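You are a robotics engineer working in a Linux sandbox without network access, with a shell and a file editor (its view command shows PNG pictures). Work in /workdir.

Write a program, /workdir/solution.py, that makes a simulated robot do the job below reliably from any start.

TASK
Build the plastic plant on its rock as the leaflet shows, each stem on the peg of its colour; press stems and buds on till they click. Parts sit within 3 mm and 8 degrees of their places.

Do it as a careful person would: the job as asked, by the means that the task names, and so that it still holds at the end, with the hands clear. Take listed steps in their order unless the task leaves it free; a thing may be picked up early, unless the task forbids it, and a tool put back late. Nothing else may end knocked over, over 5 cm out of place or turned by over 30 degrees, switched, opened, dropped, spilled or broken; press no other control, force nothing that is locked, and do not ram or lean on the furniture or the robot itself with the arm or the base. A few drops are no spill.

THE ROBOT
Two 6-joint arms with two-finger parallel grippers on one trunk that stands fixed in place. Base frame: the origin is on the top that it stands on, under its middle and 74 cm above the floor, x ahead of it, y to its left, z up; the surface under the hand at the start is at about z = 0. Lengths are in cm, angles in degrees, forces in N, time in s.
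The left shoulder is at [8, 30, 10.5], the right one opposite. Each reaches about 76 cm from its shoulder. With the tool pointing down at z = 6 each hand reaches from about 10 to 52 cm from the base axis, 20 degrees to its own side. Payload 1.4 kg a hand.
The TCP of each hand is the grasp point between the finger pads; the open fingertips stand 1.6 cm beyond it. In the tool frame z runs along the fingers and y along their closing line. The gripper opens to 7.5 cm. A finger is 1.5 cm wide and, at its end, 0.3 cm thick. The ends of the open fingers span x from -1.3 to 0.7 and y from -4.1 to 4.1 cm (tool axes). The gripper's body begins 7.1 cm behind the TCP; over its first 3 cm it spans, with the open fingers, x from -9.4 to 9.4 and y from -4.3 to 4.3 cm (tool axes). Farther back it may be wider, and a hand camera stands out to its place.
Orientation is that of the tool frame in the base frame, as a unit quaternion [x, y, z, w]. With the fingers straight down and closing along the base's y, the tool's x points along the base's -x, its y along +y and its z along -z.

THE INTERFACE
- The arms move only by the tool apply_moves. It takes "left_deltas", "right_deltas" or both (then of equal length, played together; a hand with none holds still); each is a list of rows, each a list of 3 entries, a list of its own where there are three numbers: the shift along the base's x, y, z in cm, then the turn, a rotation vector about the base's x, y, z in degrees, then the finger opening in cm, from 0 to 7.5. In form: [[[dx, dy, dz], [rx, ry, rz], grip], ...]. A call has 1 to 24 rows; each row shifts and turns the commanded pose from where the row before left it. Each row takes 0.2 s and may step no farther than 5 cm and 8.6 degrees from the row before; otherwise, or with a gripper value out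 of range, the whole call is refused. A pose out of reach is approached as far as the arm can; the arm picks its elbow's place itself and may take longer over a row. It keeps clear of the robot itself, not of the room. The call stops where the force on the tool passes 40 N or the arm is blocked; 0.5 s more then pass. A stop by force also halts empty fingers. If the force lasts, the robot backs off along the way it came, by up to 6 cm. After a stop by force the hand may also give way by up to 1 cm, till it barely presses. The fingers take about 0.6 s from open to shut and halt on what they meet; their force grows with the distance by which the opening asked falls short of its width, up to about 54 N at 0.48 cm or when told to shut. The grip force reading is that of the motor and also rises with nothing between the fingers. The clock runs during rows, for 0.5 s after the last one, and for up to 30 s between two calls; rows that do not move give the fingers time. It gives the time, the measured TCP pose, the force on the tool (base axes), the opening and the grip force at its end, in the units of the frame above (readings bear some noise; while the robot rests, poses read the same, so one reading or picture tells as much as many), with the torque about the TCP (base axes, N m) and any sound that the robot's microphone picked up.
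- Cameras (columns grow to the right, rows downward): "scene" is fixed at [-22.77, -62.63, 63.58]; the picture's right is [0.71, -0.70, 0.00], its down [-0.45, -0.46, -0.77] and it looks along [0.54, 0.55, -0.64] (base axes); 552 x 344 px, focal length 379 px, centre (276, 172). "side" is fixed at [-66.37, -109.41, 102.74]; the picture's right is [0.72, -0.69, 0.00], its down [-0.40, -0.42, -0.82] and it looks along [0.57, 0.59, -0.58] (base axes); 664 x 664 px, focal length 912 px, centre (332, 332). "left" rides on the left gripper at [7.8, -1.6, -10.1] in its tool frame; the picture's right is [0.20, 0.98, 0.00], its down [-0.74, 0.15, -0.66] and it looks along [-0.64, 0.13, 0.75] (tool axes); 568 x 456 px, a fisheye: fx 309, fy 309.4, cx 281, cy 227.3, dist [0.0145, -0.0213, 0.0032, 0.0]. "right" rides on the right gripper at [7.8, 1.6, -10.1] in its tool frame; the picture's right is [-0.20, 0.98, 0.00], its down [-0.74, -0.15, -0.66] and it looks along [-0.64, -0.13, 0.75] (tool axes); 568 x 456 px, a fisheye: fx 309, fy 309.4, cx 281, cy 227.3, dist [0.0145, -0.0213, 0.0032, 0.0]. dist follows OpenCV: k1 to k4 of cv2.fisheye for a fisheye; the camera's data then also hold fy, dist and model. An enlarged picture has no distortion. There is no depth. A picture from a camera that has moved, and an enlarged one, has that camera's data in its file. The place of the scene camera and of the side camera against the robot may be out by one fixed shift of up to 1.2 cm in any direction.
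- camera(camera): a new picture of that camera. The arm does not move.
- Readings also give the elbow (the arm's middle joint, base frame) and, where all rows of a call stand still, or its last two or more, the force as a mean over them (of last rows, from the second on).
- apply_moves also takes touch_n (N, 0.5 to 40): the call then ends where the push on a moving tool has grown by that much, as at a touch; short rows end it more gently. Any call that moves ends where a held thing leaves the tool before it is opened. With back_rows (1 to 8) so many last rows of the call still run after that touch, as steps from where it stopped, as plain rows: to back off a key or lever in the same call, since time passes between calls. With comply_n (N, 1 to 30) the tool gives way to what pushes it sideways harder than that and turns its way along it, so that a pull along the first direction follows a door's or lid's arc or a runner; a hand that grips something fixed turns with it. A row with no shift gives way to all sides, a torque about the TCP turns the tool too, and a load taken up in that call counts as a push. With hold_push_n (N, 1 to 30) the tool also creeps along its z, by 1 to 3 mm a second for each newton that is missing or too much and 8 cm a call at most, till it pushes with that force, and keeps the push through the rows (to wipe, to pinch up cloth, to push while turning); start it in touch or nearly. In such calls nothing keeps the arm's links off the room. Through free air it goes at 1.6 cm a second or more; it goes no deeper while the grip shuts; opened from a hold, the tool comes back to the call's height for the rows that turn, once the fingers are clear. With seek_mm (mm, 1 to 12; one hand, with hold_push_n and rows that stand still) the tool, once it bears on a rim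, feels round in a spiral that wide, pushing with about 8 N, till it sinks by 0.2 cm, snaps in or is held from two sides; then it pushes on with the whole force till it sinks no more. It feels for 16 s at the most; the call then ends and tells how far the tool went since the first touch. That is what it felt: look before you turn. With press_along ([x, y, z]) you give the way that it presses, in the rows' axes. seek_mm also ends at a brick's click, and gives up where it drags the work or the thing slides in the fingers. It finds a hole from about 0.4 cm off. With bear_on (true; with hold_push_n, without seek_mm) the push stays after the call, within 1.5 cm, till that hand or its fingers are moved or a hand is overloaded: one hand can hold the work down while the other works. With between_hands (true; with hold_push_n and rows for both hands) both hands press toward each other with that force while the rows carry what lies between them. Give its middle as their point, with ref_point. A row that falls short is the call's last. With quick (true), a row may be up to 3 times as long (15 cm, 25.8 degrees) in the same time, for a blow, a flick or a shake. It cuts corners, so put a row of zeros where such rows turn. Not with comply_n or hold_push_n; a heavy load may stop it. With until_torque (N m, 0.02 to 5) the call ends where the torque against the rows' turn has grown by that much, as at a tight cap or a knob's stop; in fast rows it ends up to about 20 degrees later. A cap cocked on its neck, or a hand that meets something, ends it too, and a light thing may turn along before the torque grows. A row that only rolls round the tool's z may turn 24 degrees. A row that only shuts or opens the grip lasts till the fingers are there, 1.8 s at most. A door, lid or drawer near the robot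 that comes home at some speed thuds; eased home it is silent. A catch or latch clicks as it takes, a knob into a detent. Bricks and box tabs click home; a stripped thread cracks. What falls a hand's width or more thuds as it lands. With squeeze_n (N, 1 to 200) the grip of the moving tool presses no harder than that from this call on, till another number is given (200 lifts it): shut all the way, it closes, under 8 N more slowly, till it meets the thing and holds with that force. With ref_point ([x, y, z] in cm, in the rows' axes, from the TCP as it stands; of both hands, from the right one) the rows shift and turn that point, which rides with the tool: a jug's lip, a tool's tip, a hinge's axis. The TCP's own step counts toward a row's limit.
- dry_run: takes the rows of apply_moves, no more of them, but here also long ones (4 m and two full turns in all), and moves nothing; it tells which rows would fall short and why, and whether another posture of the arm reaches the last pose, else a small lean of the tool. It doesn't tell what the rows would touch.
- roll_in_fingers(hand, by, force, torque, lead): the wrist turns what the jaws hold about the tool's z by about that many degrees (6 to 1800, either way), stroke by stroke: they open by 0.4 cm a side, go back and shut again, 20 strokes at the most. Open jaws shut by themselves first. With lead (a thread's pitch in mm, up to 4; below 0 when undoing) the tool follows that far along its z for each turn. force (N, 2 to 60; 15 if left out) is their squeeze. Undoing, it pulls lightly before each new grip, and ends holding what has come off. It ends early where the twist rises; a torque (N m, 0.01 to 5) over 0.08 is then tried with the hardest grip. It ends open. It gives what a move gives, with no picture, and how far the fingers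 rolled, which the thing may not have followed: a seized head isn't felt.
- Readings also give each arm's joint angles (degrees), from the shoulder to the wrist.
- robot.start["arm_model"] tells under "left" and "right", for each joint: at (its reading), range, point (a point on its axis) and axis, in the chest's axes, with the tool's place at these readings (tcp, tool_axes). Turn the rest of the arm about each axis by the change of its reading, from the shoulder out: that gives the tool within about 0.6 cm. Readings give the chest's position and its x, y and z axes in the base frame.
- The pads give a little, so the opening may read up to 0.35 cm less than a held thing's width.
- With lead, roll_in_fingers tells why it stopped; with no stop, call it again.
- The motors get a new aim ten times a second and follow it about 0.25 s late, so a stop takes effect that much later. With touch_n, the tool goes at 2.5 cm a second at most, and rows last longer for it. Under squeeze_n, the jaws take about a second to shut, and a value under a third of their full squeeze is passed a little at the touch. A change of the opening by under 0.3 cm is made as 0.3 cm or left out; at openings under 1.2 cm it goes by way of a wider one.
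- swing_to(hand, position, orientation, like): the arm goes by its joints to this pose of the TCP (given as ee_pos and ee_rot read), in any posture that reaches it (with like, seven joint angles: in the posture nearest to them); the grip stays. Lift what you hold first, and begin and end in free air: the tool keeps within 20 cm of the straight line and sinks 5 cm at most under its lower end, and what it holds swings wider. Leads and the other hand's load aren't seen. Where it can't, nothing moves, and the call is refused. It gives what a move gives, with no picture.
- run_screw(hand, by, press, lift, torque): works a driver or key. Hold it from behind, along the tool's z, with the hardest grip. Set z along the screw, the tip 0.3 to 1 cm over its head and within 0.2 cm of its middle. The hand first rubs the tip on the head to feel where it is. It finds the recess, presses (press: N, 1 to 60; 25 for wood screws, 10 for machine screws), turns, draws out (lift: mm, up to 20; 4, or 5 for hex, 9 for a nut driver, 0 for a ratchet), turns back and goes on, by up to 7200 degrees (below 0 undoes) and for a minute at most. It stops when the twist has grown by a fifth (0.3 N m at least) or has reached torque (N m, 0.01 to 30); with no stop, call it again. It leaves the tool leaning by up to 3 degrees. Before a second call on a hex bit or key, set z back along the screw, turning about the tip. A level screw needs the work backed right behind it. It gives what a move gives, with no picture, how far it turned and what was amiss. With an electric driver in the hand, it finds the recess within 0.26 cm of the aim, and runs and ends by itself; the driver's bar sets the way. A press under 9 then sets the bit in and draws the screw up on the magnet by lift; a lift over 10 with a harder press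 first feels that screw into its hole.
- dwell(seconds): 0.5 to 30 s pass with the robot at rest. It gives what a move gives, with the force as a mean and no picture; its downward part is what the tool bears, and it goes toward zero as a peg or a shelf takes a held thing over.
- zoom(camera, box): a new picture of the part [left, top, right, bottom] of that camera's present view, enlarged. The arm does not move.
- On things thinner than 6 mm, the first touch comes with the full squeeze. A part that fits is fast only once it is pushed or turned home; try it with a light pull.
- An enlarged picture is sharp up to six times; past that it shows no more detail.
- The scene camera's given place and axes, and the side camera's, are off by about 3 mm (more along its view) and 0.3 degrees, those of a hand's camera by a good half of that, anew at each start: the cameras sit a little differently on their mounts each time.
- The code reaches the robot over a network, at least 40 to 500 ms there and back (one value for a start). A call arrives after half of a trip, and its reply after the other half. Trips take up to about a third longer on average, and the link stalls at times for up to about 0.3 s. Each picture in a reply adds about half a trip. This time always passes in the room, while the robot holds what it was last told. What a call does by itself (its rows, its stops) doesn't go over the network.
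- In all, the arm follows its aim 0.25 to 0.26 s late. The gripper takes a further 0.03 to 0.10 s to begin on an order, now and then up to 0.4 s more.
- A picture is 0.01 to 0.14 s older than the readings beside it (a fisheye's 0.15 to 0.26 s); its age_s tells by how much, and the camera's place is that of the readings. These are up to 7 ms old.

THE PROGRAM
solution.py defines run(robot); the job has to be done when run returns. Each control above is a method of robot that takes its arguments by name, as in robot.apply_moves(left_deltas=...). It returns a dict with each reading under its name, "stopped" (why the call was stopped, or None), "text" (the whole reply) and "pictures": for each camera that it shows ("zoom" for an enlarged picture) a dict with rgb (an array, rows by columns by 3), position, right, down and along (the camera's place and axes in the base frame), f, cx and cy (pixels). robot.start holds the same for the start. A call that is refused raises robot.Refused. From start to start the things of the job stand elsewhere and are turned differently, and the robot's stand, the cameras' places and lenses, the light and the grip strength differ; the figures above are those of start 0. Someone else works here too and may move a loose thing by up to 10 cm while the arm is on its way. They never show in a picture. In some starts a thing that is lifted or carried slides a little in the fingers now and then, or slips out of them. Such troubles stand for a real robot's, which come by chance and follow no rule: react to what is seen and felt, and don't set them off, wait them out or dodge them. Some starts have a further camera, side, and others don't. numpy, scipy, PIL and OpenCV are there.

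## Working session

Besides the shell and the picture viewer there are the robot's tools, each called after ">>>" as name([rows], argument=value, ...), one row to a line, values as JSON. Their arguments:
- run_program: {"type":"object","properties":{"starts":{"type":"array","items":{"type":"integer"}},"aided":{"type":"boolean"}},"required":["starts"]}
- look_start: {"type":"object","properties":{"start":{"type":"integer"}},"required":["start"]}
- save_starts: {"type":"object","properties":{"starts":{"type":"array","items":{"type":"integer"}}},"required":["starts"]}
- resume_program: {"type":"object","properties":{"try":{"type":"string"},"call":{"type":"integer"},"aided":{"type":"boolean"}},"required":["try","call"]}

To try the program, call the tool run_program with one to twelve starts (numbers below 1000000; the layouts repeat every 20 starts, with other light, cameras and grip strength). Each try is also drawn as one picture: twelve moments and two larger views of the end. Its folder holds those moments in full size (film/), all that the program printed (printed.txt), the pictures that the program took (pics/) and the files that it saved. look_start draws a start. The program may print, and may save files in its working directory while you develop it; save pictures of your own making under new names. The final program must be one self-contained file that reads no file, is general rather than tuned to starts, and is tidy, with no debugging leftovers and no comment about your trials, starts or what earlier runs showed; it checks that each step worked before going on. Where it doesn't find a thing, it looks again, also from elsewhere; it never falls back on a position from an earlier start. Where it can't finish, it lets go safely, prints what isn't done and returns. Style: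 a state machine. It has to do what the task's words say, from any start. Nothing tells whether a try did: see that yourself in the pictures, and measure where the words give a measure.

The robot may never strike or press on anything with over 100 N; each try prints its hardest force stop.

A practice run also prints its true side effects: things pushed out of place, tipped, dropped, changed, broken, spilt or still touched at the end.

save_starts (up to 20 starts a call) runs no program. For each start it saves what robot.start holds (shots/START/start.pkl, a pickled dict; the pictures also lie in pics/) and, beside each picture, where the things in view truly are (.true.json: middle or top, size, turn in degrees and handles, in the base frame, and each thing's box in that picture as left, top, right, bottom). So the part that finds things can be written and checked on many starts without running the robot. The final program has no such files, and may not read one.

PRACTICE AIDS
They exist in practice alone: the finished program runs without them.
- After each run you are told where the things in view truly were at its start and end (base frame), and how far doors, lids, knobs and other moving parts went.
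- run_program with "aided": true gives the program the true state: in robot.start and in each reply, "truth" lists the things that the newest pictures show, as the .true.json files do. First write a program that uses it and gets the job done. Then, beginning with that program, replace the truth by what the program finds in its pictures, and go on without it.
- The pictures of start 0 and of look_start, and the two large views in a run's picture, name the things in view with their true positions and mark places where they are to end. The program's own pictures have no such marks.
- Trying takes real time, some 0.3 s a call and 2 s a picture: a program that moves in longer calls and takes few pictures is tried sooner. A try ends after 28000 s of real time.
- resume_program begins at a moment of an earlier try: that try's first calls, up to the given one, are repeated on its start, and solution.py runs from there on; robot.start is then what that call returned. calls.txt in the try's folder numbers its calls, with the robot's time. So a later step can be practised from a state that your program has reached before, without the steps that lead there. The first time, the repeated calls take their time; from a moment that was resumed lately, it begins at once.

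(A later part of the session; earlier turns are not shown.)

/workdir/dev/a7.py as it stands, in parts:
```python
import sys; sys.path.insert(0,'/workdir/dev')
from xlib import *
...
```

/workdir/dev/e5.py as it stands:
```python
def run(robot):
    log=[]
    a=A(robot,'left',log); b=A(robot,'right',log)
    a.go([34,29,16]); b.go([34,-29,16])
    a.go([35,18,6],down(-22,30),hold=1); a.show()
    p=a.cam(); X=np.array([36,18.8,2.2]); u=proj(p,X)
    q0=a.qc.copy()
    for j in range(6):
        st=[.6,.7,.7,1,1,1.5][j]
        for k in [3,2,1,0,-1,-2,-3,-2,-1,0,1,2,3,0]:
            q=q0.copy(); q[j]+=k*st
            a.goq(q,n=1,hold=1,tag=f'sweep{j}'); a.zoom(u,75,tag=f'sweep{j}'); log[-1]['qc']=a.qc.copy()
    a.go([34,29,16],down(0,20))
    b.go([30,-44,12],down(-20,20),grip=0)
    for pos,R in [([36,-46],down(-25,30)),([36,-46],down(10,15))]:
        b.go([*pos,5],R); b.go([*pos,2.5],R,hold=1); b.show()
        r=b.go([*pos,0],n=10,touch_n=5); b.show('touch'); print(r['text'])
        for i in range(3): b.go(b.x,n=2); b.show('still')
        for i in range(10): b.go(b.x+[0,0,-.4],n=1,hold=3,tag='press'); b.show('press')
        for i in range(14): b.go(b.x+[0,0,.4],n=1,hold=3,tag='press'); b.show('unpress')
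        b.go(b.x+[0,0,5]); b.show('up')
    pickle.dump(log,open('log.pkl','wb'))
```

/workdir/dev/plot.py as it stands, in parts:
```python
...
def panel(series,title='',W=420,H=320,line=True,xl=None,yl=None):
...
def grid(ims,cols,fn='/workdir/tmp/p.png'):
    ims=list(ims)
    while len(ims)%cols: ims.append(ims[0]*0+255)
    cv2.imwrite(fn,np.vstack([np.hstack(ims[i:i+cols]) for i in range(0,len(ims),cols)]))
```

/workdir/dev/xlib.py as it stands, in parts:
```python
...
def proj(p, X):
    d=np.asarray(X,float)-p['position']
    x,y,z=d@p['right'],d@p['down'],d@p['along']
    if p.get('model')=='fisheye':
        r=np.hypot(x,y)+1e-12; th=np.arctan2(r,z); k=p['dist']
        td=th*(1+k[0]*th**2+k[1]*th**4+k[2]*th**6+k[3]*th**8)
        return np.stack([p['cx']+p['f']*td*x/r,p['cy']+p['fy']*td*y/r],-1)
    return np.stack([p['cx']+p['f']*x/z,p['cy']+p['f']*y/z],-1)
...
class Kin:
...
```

```bash
cd /workdir; cat runs/010*/printed.txt | cut -c1-220
```

```text
 left t 5.3 [34.76 17.93  5.54] cmd [35. 18.  6.] dq [ 0.36 -1.55  0.87 -1.32  0.98 -0.42] F [4.0, -1.2, 1.7] q [ 22.2  -4.6 126.9  29.7  89.3   0.9] w 7.49 0.0
 right t 155.2 [ 35.89 -45.98   3.02] cmd [ 36.  -46.    2.5] dq [ 0.26  0.79  0.53 -1.27  0.63  0.73] F [-1.0, -1.5, 2.0] q [-28.8   2.  127.2  20.8  87.6  -3.8] w 0.0 41.9
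   >> stopped in row 10 (right hand): the force on the tool changed by as much as was asked; the commanded pose now lies on the row's line, as far along as the tool got ["stopped in row 10 (right hand): the force on the 
touch right t 157.9 [ 36.11 -46.06   1.84] cmd [ 36. -46.   0.] dq [ 0.26  2.39  2.01 -3.75  0.63  0.63] F [1.0, -0.8, 0.9] q [-28.8   3.4 129.   17.   87.6  -3.7] w 0.0 42.2
t: 157.9
left_ee_pos: [33.82, 28.86, 16.1]
left_ee_rot: [0.009, 0.984, 0.005, 0.18]
left_force: [0.3, -0.1, 0.0]
left_moment: [0.02, -0.01, -0.02]
left_gripper_width: 7.49
left_grip_force: 0.1
left_joint angles: [2.9, -7.6, 0.0, 103.5, 63.4, 91.4, 1.6]
left_elbow: [4.51, 30.11, 36.7]
right_ee_pos: [36.11, -46.06, 1.84]
right_ee_rot: [0.204, 0.943, -0.054, 0.258]
right_force: [1.0, -0.8, 0.9]
right_moment: [-0.04, 0.08, 0.03]
right_gripper_width: 0.0
right_grip_force: 42.2
right_joint angles: [-28.8, 3.4, 0.0, 129.0, 17.0, 87.6, -3.7]
right_elbow: [9.09, -31.7, 36.91]
right joints allow a turn about the tool's z of: [120.0, -120.0]
chest position: [0.01, 0.0, 10.51]
chest axes: [[1.0, 0.0, 0.0], [0.0, 1.0, 0.0], [0.0, 0.0, 1.0]]
stopped in row 10 (right hand): the force on the tool changed by as much as was asked; the commanded pose now lies on the row's line, as far along as the tool got
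still right t 159.2 [ 36.12 -46.05   1.84] cmd [ 36. -46.   0.] dq [ 0.16  2.39  2.01 -3.85  0.53  0.53] F [-0.4, 0.3, 0.1] q [-28.7   3.4 129.   17.1  87.7  -3.6] w 0.0 42.3
still right t 160.4 [ 36.12 -46.05   1.84] cmd [ 36. -46.   0.] dq [ 0.16  2.39  2.01 -3.85  0.53  0.53] F [-2.2, 0.5, 0.1] q [-28.7   3.4 129.   17.1  87.7  -3.6] w 0.0 42.1
still right t 161.6 [ 36.12 -46.05   1.84] cmd [ 36. -46.   0.] dq [ 0.16  2.39  2.01 -3.85  0.53  0.53] F [-0.9, -0.1, -0.3] q [-28.7   3.4 129.   17.1  87.7  -3.6] w 0.0 42.7
press right t 163.2 [ 36.13 -46.03   1.83] cmd [ 36.  -46.   -0.4] dq [ 0.16  2.93  2.49 -4.87  0.53  0.53] F [-0.2, -1.5, 1.8] q [-28.7   3.4 129.   17.1  87.7  -3.6] w 0.0 42.9
press right t 164.9 [ 36.13 -46.03   1.8 ] cmd [ 36.  -46.   -0.8] dq [ 0.16  3.39  2.95 -5.79  0.53  0.53] F [-0.6, -0.2, 4.5] q [-28.7   3.5 129.   17.   87.7  -3.6] w 0.0 42.3
press right t 166.5 [ 36.13 -46.05   1.78] cmd [ 36.  -46.   -1.2] dq [ 0.16  3.96  3.3  -6.72  0.53  0.53] F [-3.1, 1.1, 8.5] q [-28.7   3.5 129.1  16.9  87.7  -3.6] w 0.0 42.3
press right t 168.1 [ 36.13 -46.05   1.75] cmd [ 36.  -46.   -1.6] dq [ 0.16  4.45  3.74 -7.74  0.53  0.53] F [-3.6, 1.2, 11.5] q [-28.7   3.6 129.1  16.9  87.7  -3.6] w 0.0 42.5
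press right t 169.8 [ 36.13 -46.05   1.73] cmd [ 36. -46.  -2.] dq [ 0.16  5.06  4.16 -8.67  0.53  0.53] F [-4.7, 0.5, 15.2] q [-28.7   3.6 129.1  16.8  87.7  -3.6] w 0.0 42.1
press right t 171.4 [ 36.12 -46.04   1.69] cmd [ 36.  -46.   -2.4] dq [ 0.16  5.79  4.37 -9.51  0.53  0.53] F [-5.6, 1.3, 18.4] q [-28.7   3.5 129.3  16.6  87.7  -3.6] w 0.0 42.7
press right t 173.0 [ 36.11 -46.05   1.67] cmd [ 36.  -46.   -2.8] dq [  0.16   6.33   4.76 -10.44   0.53   0.53] F [-7.0, 2.7, 22.1] q [-28.7   3.6 129.3  16.5  87.7  -3.6] w 0.0 42.4
press right t 174.6 [ 36.12 -46.06   1.63] cmd [ 36.  -46.   -3.2] dq [  0.16   7.08   4.84 -11.18   0.53   0.53] F [-9.3, 2.9, 25.6] q [-28.7   3.5 129.6  16.2  87.7  -3.6] w 0.0 42.0
press right t 176.3 [ 36.   -46.07   1.34] cmd [ 36.  -46.   -3.6] dq [  0.26   7.66   4.71 -11.52   0.53   0.53] F [-9.8, 4.4, 26.7] q [-28.8   3.6 130.1  15.5  87.7  -3.6] w 0.0 42.0
press right t 177.9 [ 36.02 -46.05   1.29] cmd [ 36. -46.  -4.] dq [  0.16   8.25   4.86 -12.36   0.43   0.53] F [-11.4, 5.4, 29.4] q [-28.7   3.7 130.3  15.3  87.8  -3.6] w 0.0 42.0
unpress right t 179.5 [ 36.06 -46.01   1.39] cmd [ 36.  -46.   -3.6] dq [  0.16   7.86   4.41 -11.22   0.43   0.53] F [-9.6, 4.6, 27.2] q [-28.7   3.4 130.4  15.2  87.8  -3.6] w 0.0 42.5
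unpress right t 181.1 [ 36.09 -46.03   1.58] cmd [ 36.  -46.   -3.2] dq [  0.16   7.58   4.04 -10.18   0.43   0.53] F [-10.1, 5.0, 24.6] q [-28.7   3.  130.4  15.2  87.8  -3.6] w 0.0 42.4
unpress right t 182.7 [ 36.08 -46.06   1.66] cmd [ 36.  -46.   -2.8] dq [ 0.16  7.03  3.66 -9.14  0.43  0.53] F [-10.3, 4.0, 21.8] q [-28.7   2.9 130.4  15.2  87.8  -3.6] w 0.0 42.4
unpress right t 184.3 [ 36.08 -46.06   1.68] cmd [ 36.  -46.   -2.4] dq [ 0.16  6.39  3.37 -8.21  0.43  0.53] F [-9.8, 4.9, 19.8] q [-28.7   2.9 130.3  15.3  87.8  -3.6] w 0.0 42.4
unpress right t 185.9 [ 36.08 -46.06   1.7 ] cmd [ 36. -46.  -2.] dq [ 0.16  5.76  2.96 -7.17  0.43  0.53] F [-8.7, 4.0, 14.8] q [-28.7   2.9 130.3  15.3  87.8  -3.6] w 0.0 42.7
unpress right t 187.5 [ 36.09 -46.04   1.73] cmd [ 36.  -46.   -1.6] dq [ 0.16  5.25  2.54 -6.24  0.43  0.53] F [-7.0, 2.9, 11.0] q [-28.7   2.8 130.3  15.4  87.8  -3.6] w 0.0 42.4
unpress right t 189.1 [ 36.09 -46.04   1.75] cmd [ 36.  -46.   -1.2] dq [ 0.16  4.66  2.1  -5.22  0.43  0.43] F [-5.2, 2.9, 8.3] q [-28.7   2.8 130.3  15.4  87.8  -3.5] w 0.0 42.2
unpress right t 190.8 [ 36.09 -46.03   1.77] cmd [ 36.  -46.   -0.8] dq [ 0.16  4.09  1.75 -4.29  0.43  0.43] F [-5.3, 2.2, 5.1] q [-28.7   2.8 130.2  15.5  87.8  -3.5] w 0.0 42.0
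unpress right t 192.4 [ 36.11 -46.02   1.8 ] cmd [ 36.  -46.   -0.4] dq [ 0.06  3.53  1.29 -3.37  0.43  0.43] F [-2.9, 0.3, 0.6] q [-28.6   2.8 130.2  15.6  87.8  -3.5] w 0.0 42.0
unpress right t 194.0 [ 35.98 -45.97   1.81] cmd [ 36. -46.  -0.] dq [ 0.06  3.09  1.11 -3.05  0.43  0.43] F [-3.6, 2.1, -1.0] q [-28.6   2.7 129.9  16.3  87.8  -3.5] w 0.0 42.1
unpress right t 195.6 [ 35.71 -45.8    1.85] cmd [ 36.  -46.    0.4] dq [ 0.06  2.56  1.02 -3.54  0.43  0.43] F [-3.1, 2.0, -1.8] q [-28.6   2.7 129.5  17.8  87.8  -3.5] w 0.0 42.4
unpress right t 197.3 [ 35.62 -45.72   1.99] cmd [ 36.  -46.    0.8] dq [ 0.06  2.06  1.01 -3.52  0.33  0.43] F [-2.1, 0.5, -2.7] q [-28.6   2.7 129.   18.8  87.9  -3.5] w 0.0 42.5
unpress right t 198.9 [ 35.64 -45.72   2.2 ] cmd [ 36.  -46.    1.2] dq [ 0.06  1.57  1.2  -3.52  0.33  0.43] F [-2.5, 0.0, -4.1] q [-28.6   2.7 128.3  19.8  87.9  -3.5] w 0.0 42.1
unpress right t 200.5 [ 35.68 -45.77   2.48] cmd [ 36.  -46.    1.6] dq [ 0.06  1.09  1.47 -3.61  0.33  0.43] F [-0.6, 0.4, -2.6] q [-28.6   2.7 127.5  20.9  87.9  -3.5] w 0.0 42.3
up right t 201.7 [ 36.59 -46.18   7.75] cmd [ 36.  -46.    6.6] dq [-0.14  0.16  2.19 -1.4   0.33  0.33] F [-0.1, -0.5, -2.5] q [-28.4  -0.9 119.1  30.9  87.9  -3.4] w 0.0 42.5
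 right t 205.1 [ 35.91 -46.3    5.08] cmd [ 36.  -46.    2.5] dq [ 0.17  2.12  3.36 -4.87 -0.7  -0.57] F [-0.5, -0.6, 2.0] q [-28.3  13.  106.3  48.2  81.5 -36.6] w 0.0 42.6
touch right t 207.9 [ 36.1  -46.39   2.8 ] cmd [ 36. -46.   0.] dq [ 0.17  2.72  3.25 -4.98 -0.7  -0.47] F [-0.4, 0.1, 2.5] q [-28.3  14.6 109.7  42.8  81.5 -36.7] w 0.0 42.2
t: 207.9
left_ee_pos: [33.83, 28.87, 16.09]
left_ee_rot: [0.009, 0.984, 0.004, 0.18]
left_force: [0.6, 0.1, 0.4]
left_moment: [-0.03, 0.02, 0.03]
left_gripper_width: 7.49
left_grip_force: 0.0
left_joint angles: [2.9, -7.6, 0.0, 103.5, 63.4, 91.3, 1.6]
left_elbow: [4.51, 30.11, 36.7]
right_ee_pos: [36.1, -46.39, 2.8]
right_ee_rot: [-0.081, 0.988, 0.002, 0.134]
right_force: [-0.4, 0.1, 2.5]
right_moment: [-0.02, 0.08, -0.08]
right_gripper_width: 0.0
right_grip_force: 42.2
right_joint angles: [-28.3, 14.6, 0.0, 109.7, 42.8, 81.5, -36.7]
right_elbow: [13.59, -34.1, 36.1]
right joints allow a turn about the tool's z of: [160.0, -80.0]
chest position: [0.01, 0.0, 10.51]
chest axes: [[1.0, 0.0, 0.0], [0.0, 1.0, 0.0], [0.0, 0.0, 1.0]]
still right t 209.2 [ 36.14 -46.4    2.78] cmd [ 36. -46.   0.] dq [ 0.17  2.72  3.25 -4.78 -0.7  -0.47] F [0.0, -0.2, 2.2] q [-28.3  14.6 109.7  42.6  81.5 -36.7] w 0.0 42.0
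still right t 210.4 [ 36.13 -46.39   2.76] cmd [ 36. -46.   0.] dq [ 0.17  2.72  3.15 -4.78 -0.7  -0.47] F [0.5, -0.4, 2.8] q [-28.3  14.6 109.8  42.6  81.5 -36.7] w 0.0 42.4
still right t 211.6 [ 36.12 -46.38   2.75] cmd [ 36. -46.   0.] dq [ 0.17  2.72  3.15 -4.78 -0.7  -0.47] F [0.3, 0.3, 2.6] q [-28.3  14.6 109.8  42.6  81.5 -36.7] w 0.0 42.1
press right t 213.2 [ 36.04 -46.35   2.38] cmd [ 36.  -46.   -0.4] dq [ 0.17  3.02  2.83 -4.75 -0.7  -0.47] F [0.2, -0.8, 2.8] q [-28.3  14.7 110.6  41.7  81.5 -36.7] w 0.0 42.2
press right t 214.8 [ 35.96 -46.32   2.02] cmd [ 36.  -46.   -0.8] dq [ 0.17  3.23  2.6  -4.83 -0.7  -0.47] F [0.0, -1.1, 2.3] q [-28.3  14.9 111.3  40.9  81.5 -36.7] w 0.0 42.7
press right t 216.5 [ 36.04 -46.33   1.74] cmd [ 36.  -46.   -1.2] dq [ 0.17  3.35  2.85 -5.11 -0.7  -0.47] F [-1.0, -0.3, 4.7] q [-28.3  15.2 111.5  40.3  81.5 -36.7] w 0.0 42.7
press right t 218.1 [ 36.04 -46.34   1.71] cmd [ 36.  -46.   -1.6] dq [ 0.17  3.69  3.29 -5.98 -0.7  -0.47] F [-1.8, -0.8, 8.9] q [-28.3  15.3 111.5  40.3  81.5 -36.7] w 0.0 42.3
press right t 219.7 [ 36.05 -46.34   1.68] cmd [ 36. -46.  -2.] dq [ 0.17  4.14  3.72 -6.76 -0.7  -0.37] F [-0.6, -0.6, 12.4] q [-28.3  15.3 111.5  40.2  81.5 -36.8] w 0.0 41.6
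press right t 221.3 [ 36.04 -46.35   1.67] cmd [ 36.  -46.   -2.4] dq [ 0.17  4.6   4.03 -7.63 -0.7  -0.37] F [-0.2, -0.7, 14.3] q [-28.3  15.3 111.6  40.2  81.5 -36.8] w 0.0 42.3
press right t 223.0 [ 36.04 -46.36   1.64] cmd [ 36.  -46.   -2.8] dq [ 0.17  5.07  4.43 -8.4  -0.7  -0.37] F [-1.0, 0.4, 16.9] q [-28.3  15.3 111.6  40.1  81.5 -36.8] w 0.0 42.8
press right t 224.6 [ 36.01 -46.35   1.64] cmd [ 36.  -46.   -3.2] dq [ 0.27  5.56  4.81 -9.28 -0.7  -0.37] F [-2.2, 0.0, 20.5] q [-28.4  15.3 111.6  40.1  81.5 -36.8] w 0.0 42.0
press right t 226.2 [ 36.   -46.35   1.62] cmd [ 36.  -46.   -3.6] dq [ 0.17  6.26  4.79 -9.74 -0.7  -0.37] F [-3.1, 0.0, 21.9] q [-28.3  15.1 112.   39.7  81.5 -36.8] w 0.0 42.2
press right t 227.8 [ 36.   -46.35   1.6 ] cmd [ 36. -46.  -4.] dq [  0.27   6.87   4.94 -10.31  -0.7   -0.37] F [-3.8, 0.4, 24.5] q [-28.4  15.  112.2  39.4  81.5 -36.8] w 0.0 42.4
unpress right t 229.4 [ 36.   -46.35   1.62] cmd [ 36.  -46.   -3.6] dq [ 0.27  6.36  4.59 -9.44 -0.7  -0.37] F [-3.4, 1.3, 21.2] q [-28.4  15.  112.2  39.4  81.5 -36.8] w 0.0 41.6
unpress right t 231.0 [ 36.   -46.35   1.64] cmd [ 36.  -46.   -3.2] dq [ 0.27  5.96  4.21 -8.68 -0.7  -0.37] F [-3.8, 1.2, 18.2] q [-28.4  14.9 112.2  39.5  81.5 -36.8] w 0.0 42.2
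unpress right t 232.7 [ 36.   -46.33   1.67] cmd [ 36.  -46.   -2.8] dq [ 0.17  5.47  3.93 -7.8  -0.7  -0.37] F [-3.4, 0.8, 16.9] q [-28.3  14.9 112.1  39.5  81.5 -36.8] w 0.0 42.5
unpress right t 234.2 [ 36.   -46.33   1.68] cmd [ 36.  -46.   -2.4] dq [ 0.17  5.    3.53 -6.93 -0.7  -0.37] F [-5.4, 1.3, 12.7] q [-28.3  14.9 112.1  39.5  81.5 -36.8] w 0.0 42.0
unpress right t 235.8 [ 36.   -46.34   1.67] cmd [ 36. -46.  -2.] dq [ 0.17  4.54  3.12 -6.16 -0.7  -0.37] F [-3.6, 1.1, 10.7] q [-28.3  14.9 112.1  39.6  81.5 -36.8] w 0.0 42.3
unpress right t 237.5 [ 36.   -46.34   1.69] cmd [ 36.  -46.   -1.6] dq [ 0.17  4.19  2.69 -5.28 -0.7  -0.37] F [-3.5, 0.6, 8.8] q [-28.3  14.8 112.1  39.6  81.5 -36.8] w 0.0 42.7
unpress right t 239.1 [ 36.01 -46.32   1.71] cmd [ 36.  -46.   -1.2] dq [ 0.17  3.75  2.35 -4.51 -0.7  -0.47] F [-4.0, 0.5, 5.6] q [-28.3  14.8 112.   39.7  81.5 -36.7] w 0.0 42.3
unpress right t 240.8 [ 36.   -46.34   1.75] cmd [ 36.  -46.   -0.8] dq [ 0.17  3.33  1.9  -3.63 -0.7  -0.47] F [-4.4, 0.6, 3.6] q [-28.3  14.8 112.   39.7  81.5 -36.7] w 0.0 42.0
unpress right t 242.4 [ 35.99 -46.35   1.77] cmd [ 36.  -46.   -0.4] dq [ 0.17  2.92  1.43 -2.85 -0.7  -0.37] F [-3.8, 2.6, 1.3] q [-28.3  14.8 112.   39.8  81.5 -36.8] w 0.0 43.0
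unpress right t 244.0 [ 35.71 -46.18   1.77] cmd [ 36. -46.  -0.] dq [ 0.17  2.52  1.05 -2.88 -0.7  -0.37] F [-3.9, 1.8, -0.6] q [-28.3  14.8 111.9  40.7  81.5 -36.8] w 0.0 42.1
unpress right t 245.6 [ 35.66 -46.13   2.03] cmd [ 36.  -46.    0.4] dq [ 0.17  2.13  1.16 -3.   -0.7  -0.37] F [-3.8, 1.9, -1.6] q [-28.3  14.8 111.3  41.7  81.5 -36.8] w 0.0 42.1
unpress right t 247.3 [ 35.48 -46.01   2.1 ] cmd [ 36.  -46.    0.8] dq [ 0.07  1.76  0.85 -2.92 -0.7  -0.37] F [-3.1, 1.3, -0.8] q [-28.2  14.8 111.1  42.5  81.5 -36.8] w 0.0 42.5
unpress right t 248.9 [ 35.63 -46.08   2.51] cmd [ 36.  -46.    1.2] dq [ 0.17  1.4   1.33 -3.04 -0.7  -0.37] F [-2.9, 1.1, -1.4] q [-28.3  14.8 110.1  43.5  81.5 -36.8] w 0.0 42.5
unpress right t 250.5 [ 35.46 -45.98   2.64] cmd [ 36.  -46.    1.6] dq [ 0.07  1.15  1.1  -3.06 -0.7  -0.47] F [-2.1, 0.6, -2.7] q [-28.2  14.7 109.8  44.4  81.5 -36.7] w 0.0 41.9
up right t 251.7 [ 36.22 -46.31   7.39] cmd [ 36.  -46.    6.6] dq [-0.03 -0.21  2.02 -1.51 -0.7  -0.47] F [-1.1, 0.2, -1.8] q [-28.1  12.8 101.1  53.9  81.5 -36.7] w 0.0 42.7
```

```bash
cd /workdir; cat > dev/a8.py <<'EOF'
import sys; sys.path.insert(0,'/workdir/dev')
from xlib import *; from plot import *
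L=pickle.load(open('/workdir/runs/010_start2/log.pkl','rb'))
E=[e for e in L if e.get('cam')=='zoom']
k=Kin('left')
def hole(p):
    g=cv2.GaussianBlur(p['rgb'].astype(np.float32),(0,0),1); return g
ref=E[3]['pic']; g0=hole(ref); 
cv2.imwrite('/workdir/tmp/a.png',np.hstack([E[i]['pic']['rgb'][:,:,::-1] for i in (0,3,6)]))
gr=(g0[...,1]-g0[...,0]>12); ys,xs=np.nonzero(gr); c=np.array([np.median(xs),np.median(ys)]).astype(int); print(c,ref['f'])
T=g0[c[1]-50:c[1]+50,c[0]-50:c[0]+50]
def ray(p,u):
    d=p['along']+(u[0]-p['cx'])/p['f']*p['right']+(u[1]-p['cy'])/p['f']*p['down']; return d/np.linalg.norm(d)
d=ray(ref,c); X=ref['position']+d*(1.7-ref['position'][2])/d[2]; print(X)
ims=[]
for j in range(6):
    S=[]
    for e in E:
        if e['tag']!=f'sweep{j}': continue
        p=e['pic']; m=cv2.matchTemplate(hole(p),T,cv2.TM_CCOEFF_NORMED); y,x=np.unravel_index(m.argmax(),m.shape)
        sub=lambda a,b,c:0.5*(a-c)/(a-2*b+c)
        u=np.array([x+sub(*m[y,x-1:x+2]),y+sub(*m[y-1:y+2,x])])+50
        r=(u-proj(p,X))*np.linalg.norm(X-p['position'])/p['f']*10
        q=np.array(e['r']['left_joint angles'])[k.idx]; S.append((q[j],*r,m.max()))
        xx=np.array(e['r']['left_ee_pos']); R=Rot.from_quat(e['r']['left_ee_rot']).as_matrix()
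        if j==0: print(R.T@(p['position']-xx),p['position'],xx,q)
    S=np.array(S); ims.append(panel([(S[:,0],S[:,1]),(S[:,0],S[:,2])],f'j{j} resid mm (u blue, v red)'))
grid(ims,3)
EOF
python3 dev/a8.py
```

```text
[330 254] 1043.8
[35.55 19.35  1.7 ]
[  7.76  -1.57 -10.09] [23.28 20.26 10.85] [34.57 16.99  5.72] [ 24.1  -4.9 127.   29.2  89.5   0.9]
[  7.77  -1.59 -10.09] [23.27 20.32 10.86] [34.59 17.07  5.76] [ 24.   -5.1 127.1  29.1  89.6   0.9]
[  7.77  -1.55 -10.11] [23.3  20.41 10.86] [34.63 17.2   5.74] [ 23.8  -5.2 127.1  29.1  89.6   0.9]
[  7.73  -1.59 -10.07] [23.42 20.6  10.84] [34.76 17.59  5.75] [ 23.1  -5.2 127.2  29.1  89.8   0.9]
[  7.78  -1.57 -10.1 ] [23.47 20.8  10.83] [34.89 17.86  5.73] [ 22.5  -5.2 127.2  29.1  89.8   0.9]
[  7.78  -1.62 -10.07] [23.54 20.95 10.82] [34.99 18.18  5.74] [ 22.   -5.2 127.2  29.1  89.8   0.9]
[  7.76  -1.59 -10.11] [23.68 21.26 10.84] [35.16 18.6   5.73] [ 21.1  -5.2 127.2  29.1  89.8   0.9]
[  7.77  -1.59 -10.11] [23.65 21.19 10.83] [35.13 18.51  5.73] [ 21.3  -5.2 127.2  29.1  89.8   0.9]
[  7.76  -1.56 -10.09] [23.63 21.14 10.82] [35.08 18.42  5.73] [ 21.5  -5.2 127.3  29.1  89.8   0.9]
[  7.79  -1.6  -10.08] [23.53 20.95 10.82] [34.98 18.14  5.74] [ 22.   -5.3 127.3  29.1  89.8   0.9]
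[  7.79  -1.58 -10.11] [23.42 20.76 10.82] [34.84 17.78  5.72] [ 22.7  -5.3 127.3  29.1  89.8   0.9]
[  7.76  -1.61 -10.09] [23.34 20.61 10.85] [34.72 17.59  5.76] [ 23.1  -5.3 127.3  29.1  89.8   0.9]
[  7.8   -1.6  -10.08] [23.25 20.44 10.81] [34.61 17.26  5.73] [ 23.8  -5.3 127.3  29.1  89.7   0.9]
[  7.78  -1.56 -10.1 ] [23.39 20.71 10.83] [34.79 17.69  5.74] [ 22.9  -5.3 127.3  29.1  89.8   0.9]
```

View /workdir/tmp/p.png

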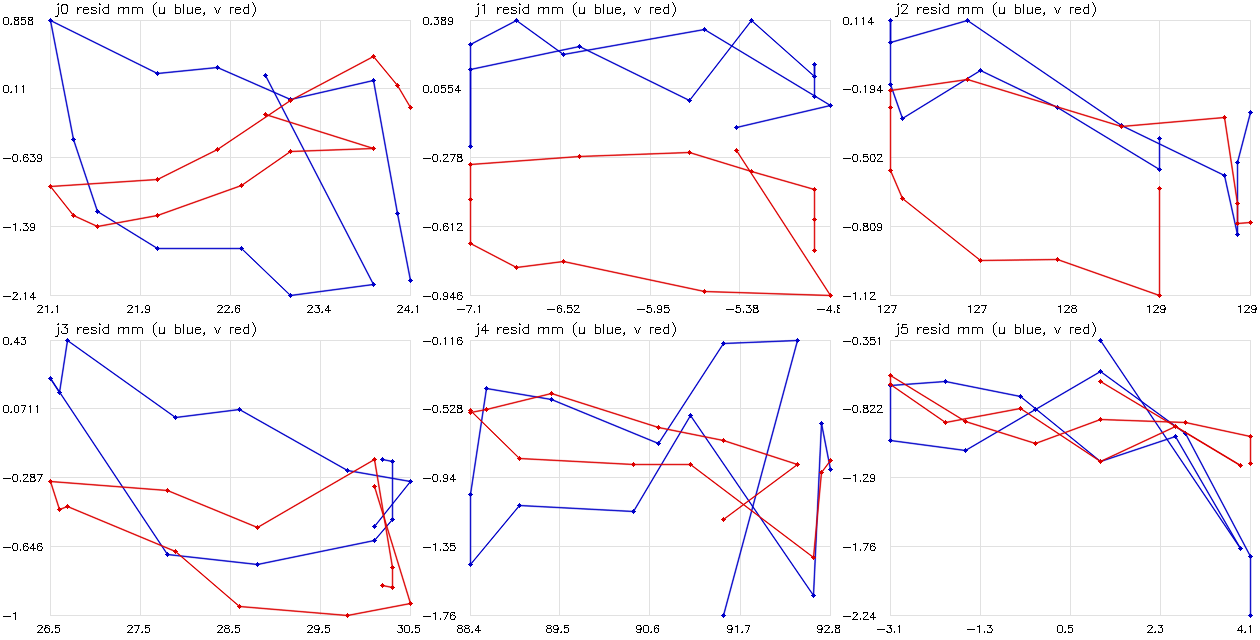

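View /workdir/tmp/a.png

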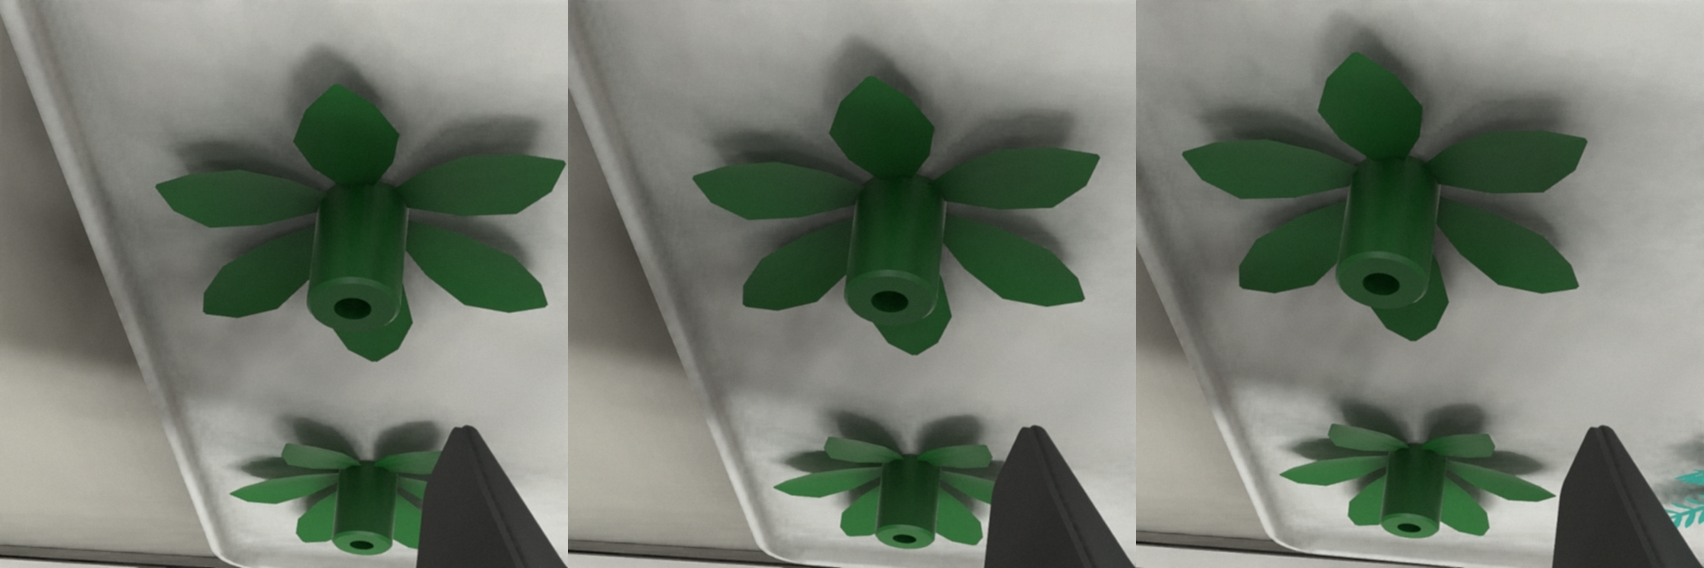

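```bash
cd /workdir; python3 -c "
import cv2,numpy as np
r='runs/008_start2/pics/'
a=[cv2.resize(cv2.imread(r+f'{i:03d}_zoom.png'),None,fx=1.5,fy=1.5,interpolation=cv2.INTER_CUBIC) for i in (8,13,72,76,55,56)]
cv2.imwrite('tmp/a.png',np.vstack([np.hstack(a[0:3]),np.hstack(a[3:6])]))
"; for s in 9 14; do python3 -c "
import json
print([(t['name'][:3],t['centre'],t['yaw']) for t in json.load(open('/workdir/shots/$s/pics/000_right.true.json'))['things'] if 'red' in t['name']])"; done
```

```text
[('red', [33.7, -22.7, 1.3], 159.0), ('red', [26.6, -30.7, 1.3], -167.0), ('red', [26.6, -14.6, 1.3], 135.0)]
[('red', [34.2, -22.7, 1.3], 159.0), ('red', [27.1, -30.8, 1.3], -167.0), ('red', [27.1, -14.7, 1.3], 135.0)]
```

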